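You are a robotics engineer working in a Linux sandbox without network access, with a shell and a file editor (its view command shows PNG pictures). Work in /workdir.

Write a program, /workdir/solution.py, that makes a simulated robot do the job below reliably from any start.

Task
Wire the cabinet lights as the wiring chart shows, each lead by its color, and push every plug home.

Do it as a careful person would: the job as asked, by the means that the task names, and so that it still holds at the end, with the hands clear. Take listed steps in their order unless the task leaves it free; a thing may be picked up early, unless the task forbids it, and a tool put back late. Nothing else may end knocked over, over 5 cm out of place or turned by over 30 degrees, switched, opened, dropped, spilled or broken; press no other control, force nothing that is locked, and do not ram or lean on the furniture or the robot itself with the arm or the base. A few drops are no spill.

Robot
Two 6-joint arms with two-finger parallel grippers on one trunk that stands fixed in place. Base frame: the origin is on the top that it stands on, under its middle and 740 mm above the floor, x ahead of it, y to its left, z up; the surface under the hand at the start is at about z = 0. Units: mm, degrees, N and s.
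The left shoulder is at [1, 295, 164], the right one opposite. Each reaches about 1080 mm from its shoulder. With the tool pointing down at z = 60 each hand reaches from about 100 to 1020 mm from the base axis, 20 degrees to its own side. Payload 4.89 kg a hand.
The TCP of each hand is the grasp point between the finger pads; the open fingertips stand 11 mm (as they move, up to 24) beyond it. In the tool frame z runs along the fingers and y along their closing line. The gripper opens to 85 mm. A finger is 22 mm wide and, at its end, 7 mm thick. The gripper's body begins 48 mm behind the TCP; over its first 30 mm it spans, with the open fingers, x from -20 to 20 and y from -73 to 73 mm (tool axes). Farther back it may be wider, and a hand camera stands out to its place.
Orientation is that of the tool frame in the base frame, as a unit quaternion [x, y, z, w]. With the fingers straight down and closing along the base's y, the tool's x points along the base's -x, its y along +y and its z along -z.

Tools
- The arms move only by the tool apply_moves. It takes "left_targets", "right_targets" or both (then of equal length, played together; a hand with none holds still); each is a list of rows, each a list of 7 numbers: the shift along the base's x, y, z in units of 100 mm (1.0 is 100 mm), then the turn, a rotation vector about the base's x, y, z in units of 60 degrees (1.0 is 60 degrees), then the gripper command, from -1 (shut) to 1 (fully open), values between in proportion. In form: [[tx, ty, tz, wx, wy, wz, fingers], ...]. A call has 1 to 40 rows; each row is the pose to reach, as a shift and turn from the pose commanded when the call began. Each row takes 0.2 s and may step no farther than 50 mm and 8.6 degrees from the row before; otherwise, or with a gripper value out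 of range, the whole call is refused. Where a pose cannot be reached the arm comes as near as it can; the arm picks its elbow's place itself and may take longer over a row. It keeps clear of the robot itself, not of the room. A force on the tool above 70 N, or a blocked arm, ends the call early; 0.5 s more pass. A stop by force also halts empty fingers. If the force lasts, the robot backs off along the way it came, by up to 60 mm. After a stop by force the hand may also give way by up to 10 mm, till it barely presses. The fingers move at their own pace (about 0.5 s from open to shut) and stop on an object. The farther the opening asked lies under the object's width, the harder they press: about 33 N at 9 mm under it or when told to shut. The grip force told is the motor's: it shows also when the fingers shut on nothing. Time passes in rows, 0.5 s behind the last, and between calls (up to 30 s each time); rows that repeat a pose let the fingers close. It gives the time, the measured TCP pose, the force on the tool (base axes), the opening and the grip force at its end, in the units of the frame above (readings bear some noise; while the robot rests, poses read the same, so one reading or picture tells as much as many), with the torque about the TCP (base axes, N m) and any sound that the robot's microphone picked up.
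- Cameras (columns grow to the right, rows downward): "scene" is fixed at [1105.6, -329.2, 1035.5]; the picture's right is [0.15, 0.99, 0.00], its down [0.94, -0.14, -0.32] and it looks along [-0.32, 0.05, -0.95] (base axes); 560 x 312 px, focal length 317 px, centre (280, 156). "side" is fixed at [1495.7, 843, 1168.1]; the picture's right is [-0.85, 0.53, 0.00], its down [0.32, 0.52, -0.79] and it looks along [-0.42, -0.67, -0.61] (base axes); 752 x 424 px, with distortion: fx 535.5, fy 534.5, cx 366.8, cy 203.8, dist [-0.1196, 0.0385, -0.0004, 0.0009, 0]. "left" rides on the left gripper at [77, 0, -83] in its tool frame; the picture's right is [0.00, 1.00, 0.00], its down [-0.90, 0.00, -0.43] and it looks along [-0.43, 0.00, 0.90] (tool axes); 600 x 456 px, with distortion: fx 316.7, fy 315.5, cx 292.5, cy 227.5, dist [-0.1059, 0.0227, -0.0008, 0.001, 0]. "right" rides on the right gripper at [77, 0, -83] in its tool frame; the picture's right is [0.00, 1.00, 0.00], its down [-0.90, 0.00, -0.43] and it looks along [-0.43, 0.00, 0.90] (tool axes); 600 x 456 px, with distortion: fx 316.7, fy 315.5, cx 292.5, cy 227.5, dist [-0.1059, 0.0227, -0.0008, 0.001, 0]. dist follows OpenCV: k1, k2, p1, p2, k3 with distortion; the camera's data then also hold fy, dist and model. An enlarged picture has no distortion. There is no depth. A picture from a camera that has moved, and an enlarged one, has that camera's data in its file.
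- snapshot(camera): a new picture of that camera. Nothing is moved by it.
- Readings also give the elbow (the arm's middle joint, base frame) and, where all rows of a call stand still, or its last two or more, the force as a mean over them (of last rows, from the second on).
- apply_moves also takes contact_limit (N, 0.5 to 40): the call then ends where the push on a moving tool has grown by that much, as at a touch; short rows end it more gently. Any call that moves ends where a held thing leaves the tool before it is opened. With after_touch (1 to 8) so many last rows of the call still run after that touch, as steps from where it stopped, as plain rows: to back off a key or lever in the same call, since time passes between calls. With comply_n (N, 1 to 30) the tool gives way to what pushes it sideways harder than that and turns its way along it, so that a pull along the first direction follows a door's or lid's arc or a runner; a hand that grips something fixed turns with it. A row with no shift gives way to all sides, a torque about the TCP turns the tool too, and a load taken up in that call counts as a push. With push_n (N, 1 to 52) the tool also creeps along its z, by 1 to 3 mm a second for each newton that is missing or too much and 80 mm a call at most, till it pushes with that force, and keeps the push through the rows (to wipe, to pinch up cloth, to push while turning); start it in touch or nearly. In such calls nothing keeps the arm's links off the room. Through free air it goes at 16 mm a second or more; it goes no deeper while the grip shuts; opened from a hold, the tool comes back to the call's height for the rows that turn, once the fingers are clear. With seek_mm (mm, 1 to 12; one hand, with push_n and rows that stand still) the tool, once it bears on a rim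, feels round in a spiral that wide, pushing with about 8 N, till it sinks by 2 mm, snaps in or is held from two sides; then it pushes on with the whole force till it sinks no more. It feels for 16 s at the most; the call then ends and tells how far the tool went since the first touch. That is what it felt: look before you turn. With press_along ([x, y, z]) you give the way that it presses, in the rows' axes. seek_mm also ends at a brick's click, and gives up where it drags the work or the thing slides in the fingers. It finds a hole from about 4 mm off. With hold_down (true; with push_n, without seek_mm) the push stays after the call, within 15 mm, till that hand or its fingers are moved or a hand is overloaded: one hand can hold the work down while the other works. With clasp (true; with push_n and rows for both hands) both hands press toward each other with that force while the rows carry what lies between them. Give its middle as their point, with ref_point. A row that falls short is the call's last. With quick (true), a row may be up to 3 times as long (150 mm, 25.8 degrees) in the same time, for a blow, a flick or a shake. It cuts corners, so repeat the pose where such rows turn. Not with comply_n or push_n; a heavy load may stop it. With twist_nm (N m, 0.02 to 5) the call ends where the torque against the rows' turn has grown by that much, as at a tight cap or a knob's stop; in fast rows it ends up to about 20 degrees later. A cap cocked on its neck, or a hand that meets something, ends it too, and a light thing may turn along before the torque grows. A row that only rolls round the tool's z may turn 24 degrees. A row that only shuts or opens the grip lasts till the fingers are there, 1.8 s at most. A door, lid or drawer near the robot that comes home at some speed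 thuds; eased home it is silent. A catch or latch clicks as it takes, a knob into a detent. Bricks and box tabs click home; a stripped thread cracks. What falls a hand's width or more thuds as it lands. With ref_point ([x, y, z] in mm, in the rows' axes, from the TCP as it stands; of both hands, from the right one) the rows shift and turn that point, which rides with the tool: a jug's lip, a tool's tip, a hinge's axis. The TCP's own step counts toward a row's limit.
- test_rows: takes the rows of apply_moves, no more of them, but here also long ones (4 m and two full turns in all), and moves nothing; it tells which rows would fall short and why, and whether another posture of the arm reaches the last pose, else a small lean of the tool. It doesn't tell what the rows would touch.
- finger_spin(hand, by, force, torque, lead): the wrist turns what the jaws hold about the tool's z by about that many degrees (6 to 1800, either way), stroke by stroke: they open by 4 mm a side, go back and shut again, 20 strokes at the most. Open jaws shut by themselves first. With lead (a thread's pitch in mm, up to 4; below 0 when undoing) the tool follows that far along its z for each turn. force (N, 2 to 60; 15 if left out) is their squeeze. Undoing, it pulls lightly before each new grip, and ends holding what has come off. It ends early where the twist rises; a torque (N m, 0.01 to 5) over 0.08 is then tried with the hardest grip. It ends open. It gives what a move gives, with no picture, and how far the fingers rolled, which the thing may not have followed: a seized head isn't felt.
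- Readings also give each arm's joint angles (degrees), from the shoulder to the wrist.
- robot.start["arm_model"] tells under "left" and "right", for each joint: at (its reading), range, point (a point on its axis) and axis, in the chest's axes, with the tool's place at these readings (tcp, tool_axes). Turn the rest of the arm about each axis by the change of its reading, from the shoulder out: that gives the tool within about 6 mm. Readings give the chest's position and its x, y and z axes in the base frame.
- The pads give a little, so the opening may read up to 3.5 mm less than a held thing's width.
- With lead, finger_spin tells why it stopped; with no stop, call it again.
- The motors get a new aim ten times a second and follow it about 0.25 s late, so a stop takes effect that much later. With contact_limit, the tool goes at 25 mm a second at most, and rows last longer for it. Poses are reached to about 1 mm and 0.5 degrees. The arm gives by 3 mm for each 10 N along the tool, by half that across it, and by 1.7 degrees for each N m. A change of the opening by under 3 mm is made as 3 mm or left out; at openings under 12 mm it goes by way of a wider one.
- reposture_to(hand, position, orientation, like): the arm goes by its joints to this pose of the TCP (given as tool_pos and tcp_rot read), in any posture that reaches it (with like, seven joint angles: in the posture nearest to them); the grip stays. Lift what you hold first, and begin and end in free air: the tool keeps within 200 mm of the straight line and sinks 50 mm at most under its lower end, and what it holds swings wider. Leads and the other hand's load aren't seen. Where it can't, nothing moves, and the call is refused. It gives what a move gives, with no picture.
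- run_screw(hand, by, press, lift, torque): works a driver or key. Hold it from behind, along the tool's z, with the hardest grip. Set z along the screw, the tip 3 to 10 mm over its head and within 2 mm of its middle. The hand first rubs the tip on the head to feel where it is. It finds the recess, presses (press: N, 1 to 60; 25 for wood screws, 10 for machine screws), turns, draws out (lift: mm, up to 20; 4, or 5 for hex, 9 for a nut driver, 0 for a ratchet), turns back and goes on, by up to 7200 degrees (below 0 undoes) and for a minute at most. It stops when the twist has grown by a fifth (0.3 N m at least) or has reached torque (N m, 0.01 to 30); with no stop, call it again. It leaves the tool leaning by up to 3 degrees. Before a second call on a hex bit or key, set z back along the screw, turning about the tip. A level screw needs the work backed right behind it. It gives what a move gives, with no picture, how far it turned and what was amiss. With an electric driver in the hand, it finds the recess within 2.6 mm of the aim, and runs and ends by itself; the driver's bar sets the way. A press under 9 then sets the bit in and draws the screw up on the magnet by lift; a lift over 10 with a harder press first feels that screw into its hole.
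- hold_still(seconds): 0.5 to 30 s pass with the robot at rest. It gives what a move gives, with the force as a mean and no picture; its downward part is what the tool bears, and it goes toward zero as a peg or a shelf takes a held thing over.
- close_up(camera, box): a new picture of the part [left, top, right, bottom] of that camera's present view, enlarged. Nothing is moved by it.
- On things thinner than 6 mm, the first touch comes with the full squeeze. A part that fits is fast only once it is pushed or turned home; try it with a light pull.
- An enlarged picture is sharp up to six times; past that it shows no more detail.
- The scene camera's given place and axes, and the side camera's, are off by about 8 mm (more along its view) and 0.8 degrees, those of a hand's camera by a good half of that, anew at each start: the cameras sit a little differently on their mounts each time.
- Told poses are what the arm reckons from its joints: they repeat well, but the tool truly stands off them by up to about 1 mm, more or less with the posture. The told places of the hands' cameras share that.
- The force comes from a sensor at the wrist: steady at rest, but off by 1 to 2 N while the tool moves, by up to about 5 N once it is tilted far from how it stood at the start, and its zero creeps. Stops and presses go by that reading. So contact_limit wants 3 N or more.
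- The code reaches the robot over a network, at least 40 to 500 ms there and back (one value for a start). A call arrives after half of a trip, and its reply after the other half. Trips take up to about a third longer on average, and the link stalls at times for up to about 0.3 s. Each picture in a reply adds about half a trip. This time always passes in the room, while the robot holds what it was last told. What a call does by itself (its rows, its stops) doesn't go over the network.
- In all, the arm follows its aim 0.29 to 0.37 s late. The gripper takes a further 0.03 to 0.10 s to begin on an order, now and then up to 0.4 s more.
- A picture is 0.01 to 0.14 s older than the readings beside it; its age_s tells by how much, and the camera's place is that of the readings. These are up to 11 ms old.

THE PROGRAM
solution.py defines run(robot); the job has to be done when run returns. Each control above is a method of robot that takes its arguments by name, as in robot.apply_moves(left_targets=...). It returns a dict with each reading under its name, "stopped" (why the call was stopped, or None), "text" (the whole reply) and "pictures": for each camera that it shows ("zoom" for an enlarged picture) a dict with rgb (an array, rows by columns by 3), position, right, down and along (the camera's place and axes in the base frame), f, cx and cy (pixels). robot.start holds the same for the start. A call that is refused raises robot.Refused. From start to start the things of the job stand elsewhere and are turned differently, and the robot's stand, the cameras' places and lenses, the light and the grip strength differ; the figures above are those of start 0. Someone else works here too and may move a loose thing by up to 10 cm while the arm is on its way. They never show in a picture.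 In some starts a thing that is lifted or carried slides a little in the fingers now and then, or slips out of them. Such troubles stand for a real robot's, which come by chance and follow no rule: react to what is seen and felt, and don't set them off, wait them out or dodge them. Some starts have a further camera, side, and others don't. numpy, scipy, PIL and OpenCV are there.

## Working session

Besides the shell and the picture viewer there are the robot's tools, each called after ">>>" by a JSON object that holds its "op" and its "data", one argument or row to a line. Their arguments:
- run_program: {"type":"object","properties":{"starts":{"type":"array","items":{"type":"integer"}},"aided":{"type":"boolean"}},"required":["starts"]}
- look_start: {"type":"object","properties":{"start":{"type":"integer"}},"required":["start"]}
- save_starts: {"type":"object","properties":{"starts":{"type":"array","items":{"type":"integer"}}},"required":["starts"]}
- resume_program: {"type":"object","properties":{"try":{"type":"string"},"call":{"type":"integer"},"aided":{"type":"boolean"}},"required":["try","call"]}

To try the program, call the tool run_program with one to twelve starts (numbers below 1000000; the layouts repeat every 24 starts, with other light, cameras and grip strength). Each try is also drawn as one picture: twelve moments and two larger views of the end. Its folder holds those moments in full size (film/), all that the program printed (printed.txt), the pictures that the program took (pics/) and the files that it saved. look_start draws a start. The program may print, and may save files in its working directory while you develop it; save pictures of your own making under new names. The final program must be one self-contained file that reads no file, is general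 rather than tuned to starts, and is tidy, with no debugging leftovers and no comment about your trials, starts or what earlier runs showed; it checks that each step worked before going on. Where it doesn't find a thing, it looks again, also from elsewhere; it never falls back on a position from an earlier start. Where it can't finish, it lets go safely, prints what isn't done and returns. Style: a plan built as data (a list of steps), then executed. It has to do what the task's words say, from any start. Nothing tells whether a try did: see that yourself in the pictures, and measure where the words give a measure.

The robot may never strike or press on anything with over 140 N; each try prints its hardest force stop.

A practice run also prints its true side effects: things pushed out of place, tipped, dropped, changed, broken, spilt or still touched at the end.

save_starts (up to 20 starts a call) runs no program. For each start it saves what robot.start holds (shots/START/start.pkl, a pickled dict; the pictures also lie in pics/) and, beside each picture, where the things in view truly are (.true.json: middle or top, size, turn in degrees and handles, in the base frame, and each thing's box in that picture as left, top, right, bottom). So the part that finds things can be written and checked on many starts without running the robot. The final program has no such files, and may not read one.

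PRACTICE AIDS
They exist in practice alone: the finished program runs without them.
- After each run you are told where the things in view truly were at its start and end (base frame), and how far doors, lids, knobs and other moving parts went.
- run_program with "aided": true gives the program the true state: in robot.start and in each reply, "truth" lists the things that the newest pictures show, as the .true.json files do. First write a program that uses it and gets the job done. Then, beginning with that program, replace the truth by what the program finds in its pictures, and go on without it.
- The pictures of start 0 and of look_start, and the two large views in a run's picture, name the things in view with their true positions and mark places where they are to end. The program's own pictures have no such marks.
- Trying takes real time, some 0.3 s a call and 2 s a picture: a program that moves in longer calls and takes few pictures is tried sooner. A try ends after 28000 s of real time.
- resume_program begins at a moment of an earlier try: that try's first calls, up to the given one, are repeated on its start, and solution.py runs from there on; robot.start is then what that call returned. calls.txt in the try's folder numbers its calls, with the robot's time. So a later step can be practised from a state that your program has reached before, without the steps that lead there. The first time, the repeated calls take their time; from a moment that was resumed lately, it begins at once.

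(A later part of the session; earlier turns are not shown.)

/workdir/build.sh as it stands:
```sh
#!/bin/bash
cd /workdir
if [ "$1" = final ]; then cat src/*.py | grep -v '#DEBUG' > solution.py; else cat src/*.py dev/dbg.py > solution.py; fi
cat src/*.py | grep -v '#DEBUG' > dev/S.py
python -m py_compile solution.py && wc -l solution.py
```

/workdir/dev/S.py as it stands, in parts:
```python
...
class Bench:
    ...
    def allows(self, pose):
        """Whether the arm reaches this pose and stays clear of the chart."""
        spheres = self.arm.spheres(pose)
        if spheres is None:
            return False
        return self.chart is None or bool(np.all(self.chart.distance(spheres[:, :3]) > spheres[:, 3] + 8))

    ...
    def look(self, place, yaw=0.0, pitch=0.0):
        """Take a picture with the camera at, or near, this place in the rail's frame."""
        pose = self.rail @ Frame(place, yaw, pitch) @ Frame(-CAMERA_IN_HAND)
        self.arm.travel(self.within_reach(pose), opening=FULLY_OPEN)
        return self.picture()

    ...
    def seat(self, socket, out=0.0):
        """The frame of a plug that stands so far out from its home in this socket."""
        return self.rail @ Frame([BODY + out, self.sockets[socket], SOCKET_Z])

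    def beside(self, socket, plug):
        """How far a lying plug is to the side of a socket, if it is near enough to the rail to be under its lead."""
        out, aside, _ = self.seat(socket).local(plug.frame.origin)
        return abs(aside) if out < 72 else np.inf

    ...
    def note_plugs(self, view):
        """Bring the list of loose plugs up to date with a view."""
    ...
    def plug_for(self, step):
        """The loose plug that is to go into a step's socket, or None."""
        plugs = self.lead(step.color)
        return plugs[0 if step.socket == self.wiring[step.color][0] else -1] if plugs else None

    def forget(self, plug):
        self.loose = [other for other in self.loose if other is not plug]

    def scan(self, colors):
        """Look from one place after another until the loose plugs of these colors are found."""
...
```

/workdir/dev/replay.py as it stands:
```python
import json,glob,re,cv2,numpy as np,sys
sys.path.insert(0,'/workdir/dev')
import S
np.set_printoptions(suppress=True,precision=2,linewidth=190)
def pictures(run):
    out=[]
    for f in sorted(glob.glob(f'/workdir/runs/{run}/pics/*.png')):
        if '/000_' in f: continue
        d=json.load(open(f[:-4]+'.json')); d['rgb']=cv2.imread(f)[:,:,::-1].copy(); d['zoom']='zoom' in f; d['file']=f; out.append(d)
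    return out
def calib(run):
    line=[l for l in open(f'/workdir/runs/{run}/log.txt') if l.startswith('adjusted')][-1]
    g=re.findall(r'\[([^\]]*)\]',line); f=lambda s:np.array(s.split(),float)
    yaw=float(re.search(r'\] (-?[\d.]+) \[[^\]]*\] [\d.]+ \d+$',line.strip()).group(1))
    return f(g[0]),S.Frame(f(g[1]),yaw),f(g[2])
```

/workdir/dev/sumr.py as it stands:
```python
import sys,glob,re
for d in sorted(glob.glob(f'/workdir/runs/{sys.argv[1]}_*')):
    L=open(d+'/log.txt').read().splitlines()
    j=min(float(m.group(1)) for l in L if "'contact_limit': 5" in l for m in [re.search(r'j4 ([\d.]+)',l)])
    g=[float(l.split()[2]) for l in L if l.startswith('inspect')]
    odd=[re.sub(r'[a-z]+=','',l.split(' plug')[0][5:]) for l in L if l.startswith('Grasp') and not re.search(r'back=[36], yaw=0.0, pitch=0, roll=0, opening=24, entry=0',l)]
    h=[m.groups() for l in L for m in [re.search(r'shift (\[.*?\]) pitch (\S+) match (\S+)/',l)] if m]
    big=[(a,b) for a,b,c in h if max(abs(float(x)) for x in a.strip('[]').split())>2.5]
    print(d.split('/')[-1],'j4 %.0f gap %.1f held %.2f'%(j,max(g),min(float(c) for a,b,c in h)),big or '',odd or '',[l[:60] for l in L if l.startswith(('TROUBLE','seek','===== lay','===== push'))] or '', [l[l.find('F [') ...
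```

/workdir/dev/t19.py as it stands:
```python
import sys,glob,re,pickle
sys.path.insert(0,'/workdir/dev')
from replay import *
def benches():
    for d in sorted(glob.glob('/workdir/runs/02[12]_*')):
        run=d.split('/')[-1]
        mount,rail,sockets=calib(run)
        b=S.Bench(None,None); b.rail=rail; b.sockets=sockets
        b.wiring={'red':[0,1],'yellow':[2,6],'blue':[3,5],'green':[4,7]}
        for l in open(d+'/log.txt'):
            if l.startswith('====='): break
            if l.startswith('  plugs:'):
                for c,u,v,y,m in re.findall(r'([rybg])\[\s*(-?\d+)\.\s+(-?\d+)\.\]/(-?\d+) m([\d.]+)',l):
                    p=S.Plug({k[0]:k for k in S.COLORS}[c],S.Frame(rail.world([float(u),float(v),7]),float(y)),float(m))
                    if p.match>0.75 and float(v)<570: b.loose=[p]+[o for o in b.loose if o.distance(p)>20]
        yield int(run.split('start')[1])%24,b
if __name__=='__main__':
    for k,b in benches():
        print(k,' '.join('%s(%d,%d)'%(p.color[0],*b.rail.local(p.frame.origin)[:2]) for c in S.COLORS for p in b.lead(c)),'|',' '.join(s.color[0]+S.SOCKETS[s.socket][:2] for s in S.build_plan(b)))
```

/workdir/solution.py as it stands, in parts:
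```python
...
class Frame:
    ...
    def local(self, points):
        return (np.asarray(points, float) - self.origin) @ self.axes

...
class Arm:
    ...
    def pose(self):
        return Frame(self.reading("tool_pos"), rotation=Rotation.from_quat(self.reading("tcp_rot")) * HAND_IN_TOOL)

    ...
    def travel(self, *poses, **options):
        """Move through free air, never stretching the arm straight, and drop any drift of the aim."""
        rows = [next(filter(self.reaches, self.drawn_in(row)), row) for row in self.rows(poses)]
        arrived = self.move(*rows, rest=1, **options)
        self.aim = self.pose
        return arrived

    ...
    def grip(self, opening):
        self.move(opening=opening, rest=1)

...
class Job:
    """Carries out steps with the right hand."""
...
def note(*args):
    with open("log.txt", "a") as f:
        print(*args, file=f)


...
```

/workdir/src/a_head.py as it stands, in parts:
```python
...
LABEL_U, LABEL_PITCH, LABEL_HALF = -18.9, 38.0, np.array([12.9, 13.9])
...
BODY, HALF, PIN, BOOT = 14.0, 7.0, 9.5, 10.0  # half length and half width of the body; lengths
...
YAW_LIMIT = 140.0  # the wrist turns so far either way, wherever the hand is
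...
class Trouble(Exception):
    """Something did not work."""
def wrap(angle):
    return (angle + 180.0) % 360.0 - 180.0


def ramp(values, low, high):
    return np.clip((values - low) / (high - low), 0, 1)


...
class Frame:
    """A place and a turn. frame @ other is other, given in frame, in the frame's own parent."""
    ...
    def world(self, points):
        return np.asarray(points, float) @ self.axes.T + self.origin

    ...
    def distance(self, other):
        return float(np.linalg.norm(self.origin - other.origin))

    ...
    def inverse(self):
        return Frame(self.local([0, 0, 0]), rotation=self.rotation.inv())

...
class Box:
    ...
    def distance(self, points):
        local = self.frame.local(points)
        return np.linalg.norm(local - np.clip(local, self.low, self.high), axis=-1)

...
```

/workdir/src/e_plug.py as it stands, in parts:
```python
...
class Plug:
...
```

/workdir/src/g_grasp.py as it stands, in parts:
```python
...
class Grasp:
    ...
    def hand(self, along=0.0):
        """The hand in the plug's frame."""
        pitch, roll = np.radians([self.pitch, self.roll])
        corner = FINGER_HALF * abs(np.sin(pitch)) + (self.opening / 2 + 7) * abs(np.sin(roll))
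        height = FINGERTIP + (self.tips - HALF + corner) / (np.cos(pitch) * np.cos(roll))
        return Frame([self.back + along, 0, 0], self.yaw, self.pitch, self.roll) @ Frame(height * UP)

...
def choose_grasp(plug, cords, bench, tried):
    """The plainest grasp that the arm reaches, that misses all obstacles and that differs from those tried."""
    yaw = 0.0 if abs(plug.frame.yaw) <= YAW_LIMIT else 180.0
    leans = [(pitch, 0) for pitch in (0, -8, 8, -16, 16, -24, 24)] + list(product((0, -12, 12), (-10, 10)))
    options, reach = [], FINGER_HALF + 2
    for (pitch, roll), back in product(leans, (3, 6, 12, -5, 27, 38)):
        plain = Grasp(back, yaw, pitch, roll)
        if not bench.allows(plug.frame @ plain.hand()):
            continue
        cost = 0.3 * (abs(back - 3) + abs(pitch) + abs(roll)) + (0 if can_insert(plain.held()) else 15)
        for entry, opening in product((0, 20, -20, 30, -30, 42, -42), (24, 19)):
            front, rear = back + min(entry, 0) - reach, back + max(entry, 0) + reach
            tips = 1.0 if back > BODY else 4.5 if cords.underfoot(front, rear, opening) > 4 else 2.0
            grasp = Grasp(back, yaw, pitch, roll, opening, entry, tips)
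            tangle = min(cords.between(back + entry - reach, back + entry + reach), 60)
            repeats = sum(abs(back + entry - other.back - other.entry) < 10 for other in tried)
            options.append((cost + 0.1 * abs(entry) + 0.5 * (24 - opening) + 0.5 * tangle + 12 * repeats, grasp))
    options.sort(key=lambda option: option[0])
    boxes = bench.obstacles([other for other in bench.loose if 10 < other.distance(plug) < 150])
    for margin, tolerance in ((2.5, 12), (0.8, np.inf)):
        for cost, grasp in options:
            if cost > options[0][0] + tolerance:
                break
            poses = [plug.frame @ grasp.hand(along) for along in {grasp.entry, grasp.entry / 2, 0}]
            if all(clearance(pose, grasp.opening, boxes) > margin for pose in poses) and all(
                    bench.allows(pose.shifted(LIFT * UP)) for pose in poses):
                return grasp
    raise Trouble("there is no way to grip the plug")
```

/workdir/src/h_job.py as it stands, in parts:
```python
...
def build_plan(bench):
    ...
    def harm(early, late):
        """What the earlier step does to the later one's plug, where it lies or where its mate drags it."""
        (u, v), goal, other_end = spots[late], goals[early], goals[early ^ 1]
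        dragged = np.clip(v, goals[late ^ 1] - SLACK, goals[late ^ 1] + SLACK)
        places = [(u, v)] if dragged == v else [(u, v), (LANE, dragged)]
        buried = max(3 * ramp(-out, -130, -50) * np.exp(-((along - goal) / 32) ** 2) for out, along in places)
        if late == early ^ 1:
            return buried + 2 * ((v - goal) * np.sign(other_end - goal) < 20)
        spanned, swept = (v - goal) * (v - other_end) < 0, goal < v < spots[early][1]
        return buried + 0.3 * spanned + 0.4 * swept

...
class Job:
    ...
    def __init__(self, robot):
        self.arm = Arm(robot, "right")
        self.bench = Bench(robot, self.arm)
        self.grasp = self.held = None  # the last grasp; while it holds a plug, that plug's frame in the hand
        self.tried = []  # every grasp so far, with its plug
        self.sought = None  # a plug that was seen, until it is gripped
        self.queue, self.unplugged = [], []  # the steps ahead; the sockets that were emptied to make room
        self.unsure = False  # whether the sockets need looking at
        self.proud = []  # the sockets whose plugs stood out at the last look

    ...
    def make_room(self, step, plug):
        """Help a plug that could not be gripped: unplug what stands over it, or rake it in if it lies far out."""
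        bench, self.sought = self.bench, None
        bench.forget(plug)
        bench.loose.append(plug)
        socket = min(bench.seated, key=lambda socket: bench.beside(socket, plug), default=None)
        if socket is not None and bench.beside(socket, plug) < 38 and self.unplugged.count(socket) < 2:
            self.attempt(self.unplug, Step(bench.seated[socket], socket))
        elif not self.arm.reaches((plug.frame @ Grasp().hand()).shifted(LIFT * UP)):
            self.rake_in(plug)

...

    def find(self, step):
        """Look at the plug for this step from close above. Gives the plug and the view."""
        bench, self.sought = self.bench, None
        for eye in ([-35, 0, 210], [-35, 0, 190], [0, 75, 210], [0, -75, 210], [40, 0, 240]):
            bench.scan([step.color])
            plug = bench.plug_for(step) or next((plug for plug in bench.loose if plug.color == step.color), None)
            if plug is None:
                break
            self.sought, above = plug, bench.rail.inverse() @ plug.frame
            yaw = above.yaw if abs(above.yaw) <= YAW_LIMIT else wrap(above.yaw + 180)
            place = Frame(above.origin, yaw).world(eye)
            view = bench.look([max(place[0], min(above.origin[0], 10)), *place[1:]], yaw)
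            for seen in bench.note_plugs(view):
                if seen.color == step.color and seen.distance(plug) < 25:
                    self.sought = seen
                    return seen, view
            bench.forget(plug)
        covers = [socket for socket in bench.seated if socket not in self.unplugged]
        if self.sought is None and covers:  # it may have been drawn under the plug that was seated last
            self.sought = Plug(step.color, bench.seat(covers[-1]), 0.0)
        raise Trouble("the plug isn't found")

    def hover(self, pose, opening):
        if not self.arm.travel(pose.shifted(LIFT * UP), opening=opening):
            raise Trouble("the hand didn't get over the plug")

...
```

View /workdir/dev/t.png

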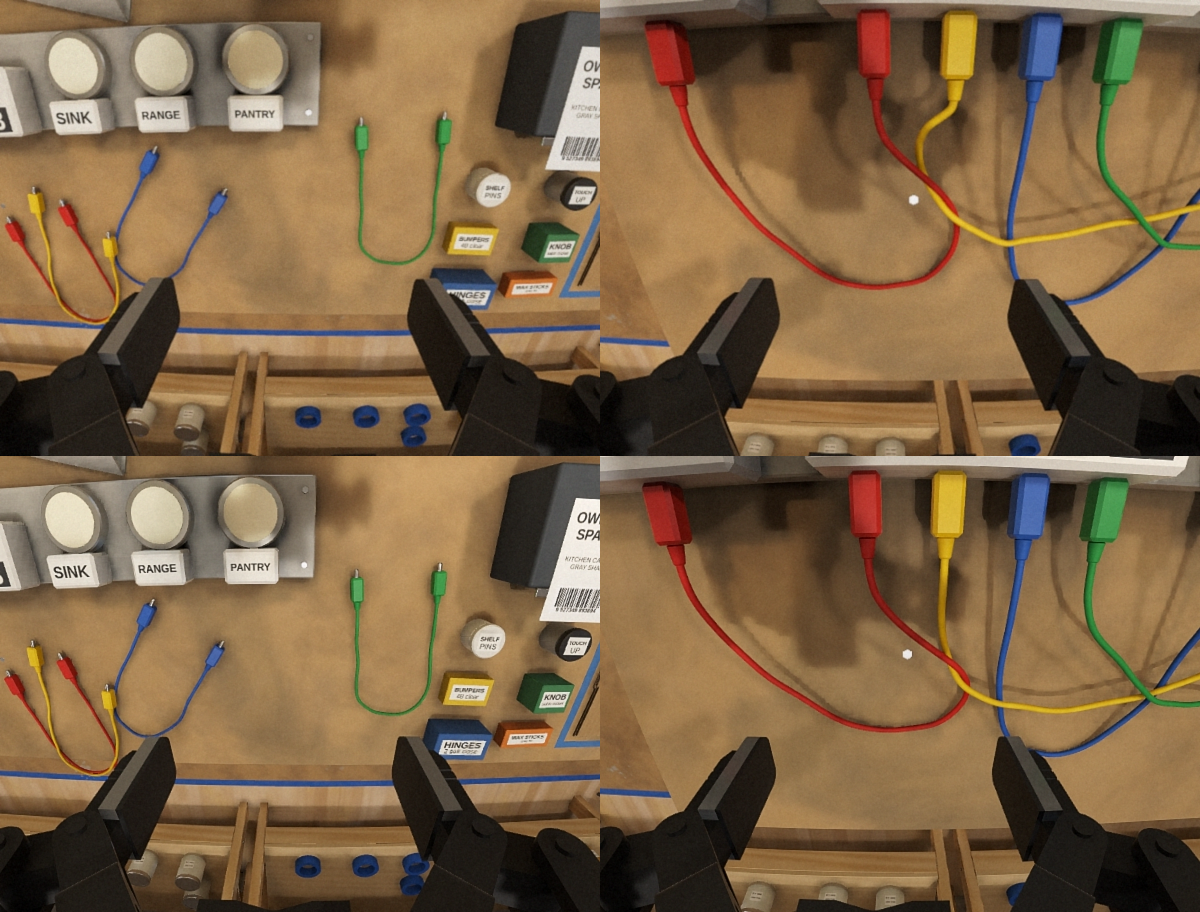

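```bash
cd /workdir && grep -E "=====|contact_limit': 7|pop|inspect|Grasp|held|pressed" runs/027_start257/log.txt | sed -E 's/ err \[[^]]*\]//' | cut -c1-150 | head -70; echo; grep -E "=====|contact_limit': 7|pop|Grasp" runs/022_start233/log.txt | sed -E 's/ err \[[^]]*\]//' | cut -c1-130 | head -24
```

```text
===== wire yellow lead into 1
Grasp(back=3, yaw=0.0, pitch=0, roll=0, opening=24, entry=0, tips=2.0) plug [93.9  26.85  7.  ] -8.371641031519081
  #22 t 49.0 r pos [ 787.7 -494.1   54.7] [ 0.2  0.  -0.2] F [-0.2  0.3  0.8] open 14.1 j4 78.5 {'contact_limit': 7}  
  held: nominal [ -3.  -0. -19.] shift [-0.27 -0.76  0.  ] pitch 0.0 match 0.968/0.974 true 
pressed 6 -0.99 {'snap'}
===== wire red lead into SUPPLY
Grasp(back=3, yaw=0.0, pitch=0, roll=0, opening=24, entry=30, tips=4.5) plug [137.24 -23.23   7.  ] 8.212858647295775
  #35 t 70.8 r pos [ 909.5 -493.    30.5] [ 8.1 -0.2 -0. ] F [-0.9  0.4  0.1] open 14.1 j4 47.1 {'contact_limit': 7}  
  #36 t 81.8 r pos [ 788.3 -628.6   57.9] [0.2 0.2 0.3] F [0.  2.9 0.8] open 14.1 j4 72.0 {'contact_limit': 7}  
  held: nominal [ -3.   -0.  -21.5] shift [-0.22 -0.47  0.  ] pitch 0.0 match 0.924/0.945 true 
pressed 6 -1.53 {'snap'}
===== wire red lead into IN
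Grasp(back=3, yaw=0.0, pitch=0, roll=0, opening=24, entry=0, tips=2.0) plug [84.24 27.21  7.  ] -50.074894860643695
  #50 t 112.8 r pos [ 787.1 -532.1   55.4] [ 0.3 -0.2  0.2] F [0.4 0.4 0.8] open 14.1 j4 77.6 {'contact_limit': 7}  
  held: nominal [ -3.  -0. -19.] shift [-0.96 -0.82  0.  ] pitch 0.0 match 0.962/0.969 true 
pressed 6 -1.58 {'snap'}
===== wire blue lead into 2
Grasp(back=3, yaw=0.0, pitch=0, roll=0, opening=24, entry=0, tips=2.0) plug [ 40.7  197.93   7.  ] -33.29089503202011
  #62 t 143.9 r pos [ 787.  -455.5   54.5] [ 0.2 -0.2 -0. ] F [-0.5  0.6  0.3] open 14.1 j4 79.5 {'contact_limit': 7}  
  held: nominal [ -3.   0. -19.] shift [-0.25 -0.83  0.  ] pitch 0.0 match 0.979/0.982 true 
pressed 6 -1.25 {'snap'}
===== wire blue lead into SINK
Grasp(back=3, yaw=0.0, pitch=0, roll=0, opening=24, entry=0, tips=2.0) plug [ 92.68 275.12   7.  ] -52.322835341132496
  #74 t 172.5 r pos [ 786.6 -329.5   55.1] [ 0.  -0.   0.2] F [-0.3  0.3  1. ] open 14.1 j4 78.2 {'contact_limit': 7}  
  held: nominal [ -3.  -0. -19.] shift [-0.88 -0.86  0.  ] pitch 0.0 match 0.977/0.979 true 
pressed 6 -0.83 {'snap'}
===== wire yellow lead into RANGE
Grasp(back=3, yaw=0.0, pitch=0, roll=0, opening=24, entry=0, tips=4.5) plug [141.66  23.65   7.  ] -92.11685674153564
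  #86 t 195.4 r pos [ 880.9 -484.5   30.1] [-92.3  -0.2   0.2] F [0.1 0.1 1.1] open 14.1 j4 56.6 {'contact_limit': 7}  
  #87 t 210.3 r pos [ 786.4 -235.3   58.4] [ 0.3 -0.1 -0.1] F [-0.3  0.   1. ] open 14.1 j4 74.2 {'contact_limit': 7}  
  held: nominal [ -3.   -0.  -21.5] shift [-1.56 -0.79  0.  ] pitch 0.0 match 0.946/0.958 true 
pressed 6 -0.18 {'snap'}
===== wire green lead into 3
Grasp(back=3, yaw=0.0, pitch=0, roll=0, opening=24, entry=0, tips=2.0) plug [ 11.98 450.83   7.  ] 6.008711384758475
  #99 t 253.5 r pos [ 787.5 -418.    55.6] [ 0.3 -0.1 -0. ] F [0.3 1.1 1.1] open 14.1 j4 79.4 {'contact_limit': 7}  
  held: nominal [ -3.  -0. -19.] shift [-0.47 -0.92  0.  ] pitch 0.0 match 0.977/0.980 true 
pressed 6 -1.29 {'snap'}
===== wire green lead into PANTRY
Grasp(back=3, yaw=0.0, pitch=0, roll=0, opening=24, entry=0, tips=2.0) plug [104.25 320.24   7.  ] -62.241069947460296
  #115 t 289.5 r pos [ 786.5 -139.9   55.5] [-0.2 -0.3 -0.2] F [-0.1 -0.6  0.3] open 14.1 j4 67.6 {'contact_limit': 7}  
  held: nominal [ -3.  -0. -19.] shift [-2.06 -1.    0.  ] pitch 0.0 match 0.934/0.941 true 
pressed 6 -0.88 {'snap'}
inspect 0 -0.9 -1.33 0.93
inspect 1 -0.64 -0.54 0.9
inspect 2 2.12 -1.2 0.88
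inspect 3 -1.15 -0.01 0.95
inspect 4 -1.21 0.18 0.98
inspect 5 -0.75 -0.63 0.96
inspect 6 -0.04 -0.89 0.89
inspect 7 -0.41 -0.32 0.97
===== push_again yellow lead into 1
pressed 6 -0.81 set()
pressed 9 -0.98 set()
inspect 0 -0.9 -1.33 0.93
inspect 1 -0.42 -0.51 0.9
inspect 2 -0.09 -0.49 0.91
inspect 3 -1.03 0.11 0.95
inspect 4 -1.1 0.32 0.98
inspect 5 -0.81 -0.32 0.97
inspect 6 -0.09 -0.74 0.89
inspect 7 -0.56 -0.24 0.97

===== wire red lead into SUPPLY
Grasp(back=3, yaw=0.0, pitch=0, roll=0, opening=24, entry=0, tips=2.0) plug [136.81 -23.46   7.  ] 7.615651855594633
  #22 t 56.1 r pos [ 789.3 -630.3   55.5] [ 0.1  0.  -0.3] F [ 0.3 -0.2 -0.3] open 13.9 j4 72.2 {'contact_limit': 7}  
===== wire red lead into IN
Grasp(back=3, yaw=0.0, pitch=0, roll=0, opening=24, entry=0, tips=2.0) plug [106.58  66.99   7.  ] -32.88534224743886
  #34 t 87.9 r pos [ 788.5 -531.8   55.1] [ 0.1 -0.3 -0.1] F [ 0.2 -0.4  0.3] open 13.9 j4 77.5 {'contact_limit': 7}  
===== wire yellow lead into 1
Grasp(back=3, yaw=0.0, pitch=0, roll=0, opening=24, entry=0, tips=2.0) plug [62.69  7.7   7.  ] -39.20549403955816
  #48 t 119.8 r pos [ 789.4 -493.8   54.9] [ 0.  -0.2 -0.1] F [ 0.5  0.2 -0.2] open 13.9 j4 78.3 {'contact_limit': 7}  
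===== wire blue lead into 2
Grasp(back=3, yaw=0.0, pitch=0, roll=0, opening=24, entry=0, tips=2.0) plug [ 40.62 198.48   7.  ] -33.54649850239858
  #60 t 152.0 r pos [ 789.2 -456.    55.8] [-0.5  0.2  0.1] F [-0.2 -0.6 -0.2] open 13.9 j4 78.4 {'contact_limit': 7}  
===== wire blue lead into SINK
Grasp(back=3, yaw=0.0, pitch=0, roll=0, opening=24, entry=0, tips=2.0) plug [ 91.75 275.69   7.  ] -54.000953037220306
  #72 t 182.4 r pos [ 788.9 -330.5   55.6] [-0.2 -0.3  0. ] F [ 0.3 -0.5 -0.4] open 13.9 j4 78.1 {'contact_limit': 7}  
===== wire yellow lead into RANGE
Grasp(back=3, yaw=0.0, pitch=0, roll=0, opening=24, entry=0, tips=4.5) plug [164.14 105.94   7.  ] -61.45150857719969
  #84 t 205.8 r pos [ 921.6 -397.9   30.6] [-61.3   0.1  -0.2] F [-0.9  0.7 -0.1] open 13.9 j4 43.0 {'contact_limit': 7}  
  #85 t 218.2 r pos [ 789.5 -235.2   57.1] [-0.3 -0.3  0.2] F [-0.1 -0.4 -0.4] open 13.9 j4 74.0 {'contact_limit': 7}  
===== wire green lead into 3
Grasp(back=3, yaw=0.0, pitch=0, roll=0, opening=24, entry=0, tips=2.0) plug [ 11.   450.86   7.  ] 5.68691313692838
  #97 t 260.6 r pos [ 789.4 -418.8   55.3] [ 0.1 -0.2  0.1] F [-0.6 -0.6 -0.4] open 13.9 j4 79.1 {'contact_limit': 7}  
===== wire green lead into PANTRY
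Grasp(back=3, yaw=0.0, pitch=0, roll=0, opening=24, entry=0, tips=2.0) plug [100.75 322.92   7.  ] -62.02402913001933
```

```bash
cd /workdir && python - <<'E'
def sub(p,a,b):
    s=open('src/'+p).read(); assert s.count(a)==1,(p,a); open('src/'+p,'w').write(s.replace(a,b))
sub('h_job.py','''        spanned, swept = (v - goal) * (v - other_end) < 0, goal < v < spots[early][1]
        return''','''        spanned = (v - goal) * (v - other_end) < 0
        swept = (goal < v < spots[early][1]) * ramp(spots[early][1] - goal, 120, 180)
        return''')
sub('g_grasp.py','''        if not bench.allows(plug.frame @ plain.hand()):
''','''        if (roll and back > BODY / 2) or not bench.allows(plug.frame @ plain.hand()):
''')
s=open('src/h_job.py').read()
a=s.index('    def find(self'); b=s.index('    def hover(')
s=s[:a]+'''    def find(self, step):
        """Look at the plug for this step from close above. Gives the plug and the view."""
        bench, self.sought = self.bench, None
        covers = [socket for socket in bench.seated if socket not in self.unplugged]  # the last may hide the plug
        for eye in ([-35, 0, 210], [-35, 0, 190], [0, 75, 210], [0, -75, 210], [40, 0, 240]):
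            bench.scan([step.color])
            plug = bench.plug_for(step) or next((plug for plug in bench.loose if plug.color == step.color), None)
            if plug is None:
                break
            above = bench.rail.inverse() @ plug.frame
            yaw = above.yaw if abs(above.yaw) <= YAW_LIMIT else wrap(above.yaw + 180)
            place = Frame(above.origin, yaw).world(eye)
            view = bench.look([max(place[0], min(above.origin[0], 10)), *place[1:]], yaw)
            for seen in bench.note_plugs(view):
                if seen.color == step.color and seen.distance(plug) < 25:
                    self.sought = seen
                    return seen, view
            bench.forget(plug)
            covers += [socket for socket in bench.seated if bench.beside(socket, plug) < LABEL_PITCH / 2]
        if covers:
            self.sought = Plug(step.color, bench.seat(covers[-1]), 0.0)
        raise Trouble("the plug isn't found")

'''+s[b:]
open('src/h_job.py','w').write(s)
sub('h_job.py','''        self.sought = None  # a plug that was seen, until it is gripped''','''        self.sought = None  # a plug that was seen, or is thought hidden under a seated one, until it is gripped''')
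sub('h_job.py',"bench.beside(socket, plug) < 38 and","bench.beside(socket, plug) < LABEL_PITCH and")
E
./build.sh; python dev/t19.py | diff - dev/plans_old.txt | grep '^<'; awk 'length>120 && !/#DEBUG/ {print FILENAME":"FNR": "$0}' src/*.py
```

```text
1353 solution.py
< 1 r(84,-165) r(106,-70) y(76,-15) y(101,77) b(155,229) b(139,327) g(70,284) g(35,374) | yRA y1 rIN rSU b2 bSI g3 gPA
< 6 r(47,-181) r(21,-89) y(82,6) y(45,95) b(171,206) b(157,301) g(47,451) g(5,536) | yRA y1 rIN rSU b2 bSI g3 gPA
< 23 r(40,-215) r(49,-119) y(61,30) y(24,119) b(67,199) b(79,289) g(58,446) g(118,521) | yRA y1 rIN rSU b2 bSI g3 gPA
```

```bash
cd /workdir && cp solution.py keep/v028.py && cat > dev/slip.py <<'E'

_tow, RNG = Job.tow, []


def tow(self, *poses):
    if not RNG:
        RNG.append(np.random.default_rng(int(abs(self.bench.mount[0]) * 1e4)))
    rows = self.arm.rows(poses)
    if len(rows) > 2 and len(RNG) < 6 and RNG[0].random() < 0.4:
        RNG.append(1)
        self.arm.travel(*rows[:RNG[0].integers(1, len(rows) + 1)], contact_limit=7)
        note("FAULT slip", self.bench.rail.local(self.arm.pose.origin))
        self.arm.grip(26)
        self.arm.grip(0)
        raise Trouble("the plug slipped out")
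    _tow(self, *poses)


Job.tow = tow
E
cat dev/slip.py >> solution.py
```

```text
(no output)
```

>>> {"op": "run_program", "data": {
  "starts": [23,41,15,4,44,35],
  "aided": true
}}

```text
start 23: the program ran to its end; ended at 318 s after 147 calls; force stops 0; side effects: none; picture: runs/028_start23/film.png
truly, at the start (base frame, mm): red light lead middle [947.0, -653.0, 3.0]; red plug middle [833.0, -691.0, 7.0], turned 85.0 degrees; red plug middle [842.0, -596.0, 7.0], turned 85.0 degrees; yellow light lead middle [934.0, -360.0, 4.0]; yellow plug middle [851.0, -447.0, 7.0], turned 113.0 degrees; yellow plug middle [815.0, -358.0, 7.0], turned 113.0 degrees; blue light lead middle [969.0, -262.0, 4.0]; blue plug middle [857.0, -278.0, 7.0], turned 71.0 degrees; blue plug middle [869.0, -189.0, 7.0], turned 72.0 degrees; green light lead middle [964.0, -61.0, 3.0]; green plug middle [848.0, -30.0, 7.0], turned 51.0 degrees; green plug middle [908.0, 45.0, 7.0], turned 51.0 degrees; wiring chart middle [566.0, -496.0, 133.0], turned 90.0 degrees; contents label middle [760.0, 195.0, 75.0], turned 90.0 degrees; label feeder middle [734.0, 195.0, 38.0], turned 90.0 degrees; shelf pin tub middle [855.0, 135.0, 17.0], turned 90.0 degrees
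truly, at the end (base frame, mm): red light lead middle [912.0, -579.0, 18.0]; red plug middle [804.0, -630.0, 36.0], turned 90.0 degrees; red plug middle [804.0, -532.0, 36.0], turned 90.0 degrees; yellow light lead middle [892.0, -364.0, 17.0]; yellow plug middle [804.0, -494.0, 36.0], turned 90.0 degrees; yellow plug middle [804.0, -235.0, 36.0], turned 90.0 degrees; blue light lead middle [911.0, -393.0, 18.0]; blue plug middle [805.0, -456.0, 37.0], turned 90.0 degrees; blue plug middle [804.0, -330.0, 36.0], turned 90.0 degrees; green light lead middle [888.0, -280.0, 22.0]; green plug middle [804.0, -418.0, 36.0], turned 90.0 degrees; green plug middle [804.0, -140.0, 36.0], turned 90.0 degrees; wiring chart middle [566.0, -496.0, 133.0], turned 90.0 degrees
Plan: yellow lead into RANGE; yellow lead into 1; red lead into IN; red lead into SUPPLY; blue lead into 2; blue lead into SINK; green lead into 3; green lead into PANTRY
blue lead into 2: the plug slipped out
blue lead into 2: the plug slipped out
All plugs are home.
time 317.6 calls 147

start 41: the program ran to its end; ended at 497 s after 195 calls; force stops 0; side effects: none; picture: runs/028_start41/film.png
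truly, at the start (base frame, mm): red light lead middle [973.0, -428.0, 3.0]; red plug middle [879.0, -498.0, 7.0], turned 98.0 degrees; red plug middle [853.0, -405.0, 7.0], turned 103.0 degrees; yellow light lead middle [972.0, -424.0, 6.0]; yellow plug middle [835.0, -448.0, 7.0], turned 82.0 degrees; yellow plug middle [898.0, -353.0, 11.0], turned 84.0 degrees; blue light lead middle [900.0, -297.0, 3.0]; blue plug middle [782.0, -277.0, 7.0], turned 57.0 degrees; blue plug middle [835.0, -197.0, 7.0], turned 57.0 degrees; green light lead middle [857.0, 35.0, 3.0]; green plug middle [752.0, -24.0, 7.0], turned 96.0 degrees; green plug middle [743.0, 72.0, 7.0], turned 96.0 degrees; wiring chart middle [490.0, -461.0, 133.0], turned 76.0 degrees; contents label middle [710.0, 195.0, 75.0], turned 90.0 degrees; label feeder middle [684.0, 195.0, 38.0], turned 90.0 degrees; shelf pin tub middle [805.0, 135.0, 17.0], turned 90.0 degrees
truly, at the end (base frame, mm): red light lead middle [849.0, -543.0, 19.0]; red plug middle [754.0, -630.0, 36.0], turned 90.0 degrees; red plug middle [755.0, -532.0, 36.0], turned 90.0 degrees; yellow light lead middle [839.0, -377.0, 25.0]; yellow plug middle [755.0, -494.0, 36.0], turned 90.0 degrees; yellow plug middle [754.0, -235.0, 36.0], turned 90.0 degrees; blue light lead middle [861.0, -394.0, 17.0]; blue plug middle [754.0, -456.0, 36.0], turned 90.0 degrees; blue plug middle [754.0, -330.0, 36.0], turned 90.0 degrees; green light lead middle [839.0, -280.0, 25.0]; green plug middle [755.0, -418.0, 35.0], turned 90.0 degrees; green plug middle [754.0, -140.0, 36.0], turned 90.0 degrees
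Plan: red lead into SUPPLY; red lead into IN; yellow lead into 1; blue lead into 2; blue lead into SINK; yellow lead into RANGE; green lead into 3; green lead into PANTRY
yellow lead into 1: the plug slipped out
yellow lead into 1: the plug slipped out
blue lead into 2: the plug slipped out
blue lead into 2: the plug slipped out
blue lead into 2: the plug slipped out
All plugs are home.
time 496.8 calls 195

start 15: the program ran to its end; ended at 411 s after 197 calls; force stops 0; side effects: none; picture: runs/028_start15/film.png
truly, at the start (base frame, mm): red light lead middle [827.0, -727.0, 3.0]; red plug middle [719.0, -778.0, 7.0], turned 92.0 degrees; red plug middle [716.0, -682.0, 7.0], turned 92.0 degrees; yellow light lead middle [839.0, -580.0, 3.0]; yellow plug middle [719.0, -572.0, 7.0], turned 63.0 degrees; yellow plug middle [763.0, -487.0, 7.0], turned 63.0 degrees; blue light lead middle [892.0, -402.0, 3.0]; blue plug middle [774.0, -420.0, 7.0], turned 75.0 degrees; blue plug middle [798.0, -328.0, 7.0], turned 75.0 degrees; green light lead middle [715.0, -77.0, 3.0]; green plug middle [624.0, -156.0, 7.0], turned 107.0 degrees; green plug middle [596.0, -64.0, 7.0], turned 107.0 degrees; wiring chart middle [425.0, -553.0, 133.0], turned 100.0 degrees; contents label middle [660.0, 95.0, 75.0], turned 90.0 degrees; label feeder middle [634.0, 95.0, 38.0], turned 90.0 degrees
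truly, at the end (base frame, mm): red light lead middle [813.0, -679.0, 18.0]; red plug middle [705.0, -730.0, 36.0], turned 90.0 degrees; red plug middle [705.0, -632.0, 36.0], turned 90.0 degrees; yellow light lead middle [793.0, -465.0, 21.0]; yellow plug middle [704.0, -594.0, 36.0], turned 90.0 degrees; yellow plug middle [704.0, -335.0, 36.0], turned 90.0 degrees; blue light lead middle [811.0, -493.0, 18.0]; blue plug middle [705.0, -556.0, 36.0], turned 90.0 degrees; blue plug middle [704.0, -430.0, 36.0], turned 90.0 degrees; green light lead middle [788.0, -379.0, 24.0]; green plug middle [704.0, -518.0, 36.0], turned 90.0 degrees; green plug middle [704.0, -240.0, 36.0], turned 90.0 degrees; carton leaflet middle [476.0, 445.0, 133.0], turned 90.0 degrees
Plan: yellow lead into 1; red lead into IN; red lead into SUPPLY; blue lead into 2; blue lead into SINK; yellow lead into RANGE; green lead into 3; green lead into PANTRY
yellow lead into 1: the plug slipped out
red lead into IN: the plug slipped out
blue lead into SINK: the plug slipped out
blue lead into SINK: the plug slipped out
yellow lead into RANGE: the plug slipped out
green lead into 3: the plug has to be gripped anew, in a better place
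All plugs are home.
time 411.3 calls 197

start 4: the program ran to its end; ended at 396 s after 186 calls; force stops 0; side effects: none; picture: runs/028_start4/film.png
truly, at the start (base frame, mm): red light lead middle [925.0, -532.0, 3.0]; red plug middle [819.0, -589.0, 7.0], turned 95.0 degrees; red plug middle [812.0, -493.0, 7.0], turned 95.0 degrees; yellow light lead middle [930.0, -348.0, 4.0]; yellow plug middle [830.0, -414.0, 7.0], turned 97.0 degrees; yellow plug middle [814.0, -318.0, 7.0], turned 101.0 degrees; blue light lead middle [1039.0, -299.0, -2.0]; blue plug middle [919.0, -322.0, 7.0], turned 79.0 degrees; blue plug middle [945.0, -226.0, 7.0], turned 74.0 degrees; green light lead middle [885.0, -22.0, 3.0]; green plug middle [802.0, -109.0, 7.0], turned 112.0 degrees; green plug middle [765.0, -20.0, 7.0], turned 113.0 degrees; wiring chart middle [515.0, -407.0, 133.0], turned 89.0 degrees; contents label middle [710.0, 195.0, 75.0], turned 90.0 degrees; label feeder middle [684.0, 195.0, 38.0], turned 90.0 degrees; shelf pin tub middle [805.0, 135.0, 17.0], turned 90.0 degrees
truly, at the end (base frame, mm): red light lead middle [863.0, -582.0, 17.0]; red plug middle [755.0, -630.0, 35.0], turned 90.0 degrees; red plug middle [754.0, -532.0, 36.0], turned 90.0 degrees; yellow light lead middle [843.0, -364.0, 20.0]; yellow plug middle [754.0, -494.0, 36.0], turned 90.0 degrees; yellow plug middle [754.0, -235.0, 36.0], turned 90.0 degrees; blue light lead middle [861.0, -395.0, 17.0]; blue plug middle [754.0, -456.0, 36.0], turned 90.0 degrees; blue plug middle [754.0, -330.0, 36.0], turned 90.0 degrees; green light lead middle [838.0, -280.0, 23.0]; green plug middle [754.0, -418.0, 36.0], turned 90.0 degrees; green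 plug middle [754.0, -140.0, 36.0], turned 90.0 degrees; wiring chart middle [515.0, -407.0, 133.0], turned 89.0 degrees
Plan: red lead into SUPPLY; red lead into IN; yellow lead into RANGE; yellow lead into 1; blue lead into 2; blue lead into SINK; green lead into 3; green lead into PANTRY
red lead into IN: the plug slipped out
red lead into IN: the plug slipped out
red lead into IN: the plug slipped out
yellow lead into 1: the plug slipped out
yellow lead into 1: the plug slipped out
All plugs are home.
time 395.7 calls 186

start 44: the program ran to its end; ended at 419 s after 188 calls; force stops 0; side effects: none; picture: runs/028_start44/film.png
truly, at the start (base frame, mm): red light lead middle [858.0, -657.0, 3.0]; red plug middle [742.0, -687.0, 7.0], turned 81.0 degrees; red plug middle [757.0, -592.0, 7.0], turned 81.0 degrees; yellow light lead middle [851.0, -518.0, 3.0]; yellow plug middle [734.0, -544.0, 7.0], turned 79.0 degrees; yellow plug middle [752.0, -450.0, 7.0], turned 79.0 degrees; blue light lead middle [916.0, -338.0, 1.0]; blue plug middle [803.0, -380.0, 7.0], turned 87.0 degrees; blue plug middle [809.0, -284.0, 7.0], turned 87.0 degrees; green light lead middle [927.0, -174.0, 0.0]; green plug middle [823.0, -232.0, 7.0], turned 95.0 degrees; green plug middle [814.0, -136.0, 7.0], turned 95.0 degrees; contents label middle [610.0, 95.0, 75.0], turned 90.0 degrees; label feeder middle [584.0, 95.0, 38.0], turned 90.0 degrees; shelf pin tub middle [705.0, 35.0, 17.0], turned 90.0 degrees; bumper box middle [780.0, 35.0, 10.0], turned 88.0 degrees
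truly, at the end (base frame, mm): red light lead middle [763.0, -682.0, 18.0]; red plug middle [654.0, -730.0, 35.0], turned 90.0 degrees; red plug middle [654.0, -632.0, 36.0], turned 90.0 degrees; yellow light lead middle [744.0, -465.0, 19.0]; yellow plug middle [655.0, -593.0, 36.0], turned 92.0 degrees; yellow plug middle [654.0, -336.0, 36.0], turned 88.0 degrees; blue light lead middle [761.0, -495.0, 16.0]; blue plug middle [654.0, -556.0, 36.0], turned 90.0 degrees; blue plug middle [654.0, -430.0, 36.0], turned 90.0 degrees; green light lead middle [738.0, -380.0, 23.0]; green plug middle [654.0, -518.0, 36.0], turned 90.0 degrees; green plug middle [654.0, -240.0, 36.0], turned 90.0 degrees; carton leaflet middle [438.0, 435.0, 133.0], turned 94.0 degrees; contents label middle [610.0, 95.0, 75.0], turned 90.0 degrees
Plan: red lead into SUPPLY; red lead into IN; yellow lead into RANGE; yellow lead into 1; blue lead into 2; blue lead into SINK; green lead into 3; green lead into PANTRY
red lead into IN: the plug slipped out
red lead into IN: the plug slipped out
yellow lead into 1: the plug slipped out
blue lead into SINK: the plug slipped out
green lead into PANTRY: the plug slipped out
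All plugs are home.
time 418.5 calls 188

start 35: the program ran to its end; ended at 494 s after 218 calls; force stops 0; side effects: none; picture: runs/028_start35/film.png
truly, at the start (base frame, mm): red light lead middle [777.0, -581.0, 3.0]; red plug middle [668.0, -633.0, 7.0], turned 92.0 degrees; red plug middle [665.0, -537.0, 7.0], turned 92.0 degrees; yellow light lead middle [838.0, -413.0, 3.0]; yellow plug middle [751.0, -495.0, 7.0], turned 110.0 degrees; yellow plug middle [718.0, -405.0, 7.0], turned 110.0 degrees; blue light lead middle [820.0, -206.0, 3.0]; blue plug middle [733.0, -288.0, 7.0], turned 109.0 degrees; blue plug middle [701.0, -198.0, 7.0], turned 109.0 degrees; green light lead middle [878.0, -129.0, 4.0]; green plug middle [773.0, -186.0, 7.0], turned 94.0 degrees; green plug middle [765.0, -90.0, 7.0], turned 95.0 degrees; carton leaflet middle [432.0, 493.0, 133.0], turned 92.0 degrees; wiring chart middle [431.0, -460.0, 133.0], turned 87.0 degrees; parts carton front top flap middle [636.0, 410.0, 2.0], turned to 0.0 degrees (shut 90.0, open 0.0); parts carton left top flap middle [640.0, 375.0, 9.0], turned to 0.0 degrees (shut 90.0, open 0.0)
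truly, at the end (base frame, mm): red light lead middle [762.0, -632.0, 18.0]; red plug middle [654.0, -680.0, 36.0], turned 90.0 degrees; red plug middle [654.0, -582.0, 36.0], turned 90.0 degrees; yellow light lead middle [742.0, -416.0, 17.0]; yellow plug middle [654.0, -544.0, 36.0], turned 90.0 degrees; yellow plug middle [654.0, -285.0, 36.0], turned 90.0 degrees; blue light lead middle [760.0, -436.0, 17.0]; blue plug middle [654.0, -506.0, 36.0], turned 90.0 degrees; blue plug middle [654.0, -380.0, 36.0], turned 90.0 degrees; green light lead middle [728.0, -330.0, 28.0]; green plug middle [654.0, -190.0, 36.0], turned 90.0 degrees; green plug middle [654.0, -468.0, 35.0], turned 90.0 degrees; carton leaflet middle [432.0, 493.0, 133.0], turned 92.0 degrees; contents label middle [610.0, 145.0, 75.0], turned 90.0 degrees; label feeder middle [584.0, 145.0, 38.0], turned 90.0 degrees; wiring chart middle [431.0, -460.0, 133.0], turned 87.0 degrees
truly, parts that move: parts carton front top flap turns from 90 (shut) to 0 (open) degrees: 0 at the start, 0 to 0 on the way, 0 at the end; parts carton left top flap turns from 90 (shut) to 0 (open) degrees: 0 at the start, 0 to 0 on the way, 0 at the end
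Plan: red lead into SUPPLY; red lead into IN; yellow lead into 1; blue lead into 2; yellow lead into RANGE; blue lead into SINK; green lead into 3; green lead into PANTRY
red lead into SUPPLY: the plug slipped out
green lead into 3: the plug slipped out
green lead into 3: the plug slipped out
green lead into PANTRY: the plug slipped out
green lead into PANTRY: the fingers met something on the way down
All plugs are home.
time 493.6 calls 218
```

```bash
cd /workdir && ./build.sh; python dev/sumr.py 028 | sed "s/'TROUBLE the plug slipped out',\? \?//g" | cut -c1-420; grep -h -E "unplug|make_room|pop|seek" runs/028_*/log.txt | cut -c1-100; grep -h "^inspect" runs/028_start44/log.txt
```

```text
1353 solution.py
028_start15 j4 75 gap -0.3 held 0.96  ['(38, 0.0, 0, 0, 24, 0, 1.0)'] ['TROUBLE the plug has to be gripped anew, in a better place'] ['F [-0.5 -0.2  0.6] ope']
028_start23 j4 37 gap -0.1 held 0.89  ['(3, 0.0, -8, 0, 24, 0, 2.0)', '(3, 0.0, 0, 10, 24, 0, 2.0)'] [] 
028_start35 j4 74 gap 3.4 held 0.81 [('[ 2.78 -0.8   0.  ]', '0.0')] ['(3, 0.0, 0, 0, 24, 20, 2.0)', '(3, 0.0, 0, -10, 19, 0, 2.0)', '(3, 0.0, 8, 0, 24, 0, 2.0)'] ['TROUBLE the fingers met something on the way down', '===== push_again green lead into 3'] ['F [-0.7 -1.2 -1.3] ope', 'F [1.4 0.  2.1] open 1', 'F [-0.2  0.   0.2] ope']
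028_start4 j4 48 gap -0.0 held 0.87  ['(3, 0.0, 0, 0, 24, 20, 2.0)', '(3, 0.0, 0, 0, 24, 20, 2.0)', '(3, 0.0, 0, 0, 24, -20, 4.5)', '(3, 0.0, 0, 10, 24, 0, 2.0)'] [] 
028_start41 j4 52 gap -0.3 held 0.95  ['(3, 0.0, -8, 0, 24, 0, 2.0)', '(3, 0.0, 0, -10, 24, 20, 2.0)'] [] 
028_start44 j4 66 gap 0.1 held 0.94  ['(3, 0.0, 0, 0, 24, 20, 2.0)', '(3, 0.0, 0, 0, 24, -20, 4.5)', '(3, 0.0, 0, 0, 24, 20, 2.0)'] [] 
===== make_room green lead into PANTRY
===== unplug green lead into 3
  #167 t 385.3 r pos [ 688.1 -468.    54.5] [-0.1  0.3  0.3] err [-0.3  0.1 -0.5] F [-0.6 -0.1  0.1]
inspect 0 -0.47 -0.03 0.94
inspect 1 -0.27 -0.09 0.89
inspect 2 -0.1 0.67 0.91
inspect 3 -0.94 0.27 0.95
inspect 4 -0.99 0.37 0.98
inspect 5 -0.58 -0.18 0.96
inspect 6 0.09 -1.04 0.9
inspect 7 -0.57 0.42 0.97
```

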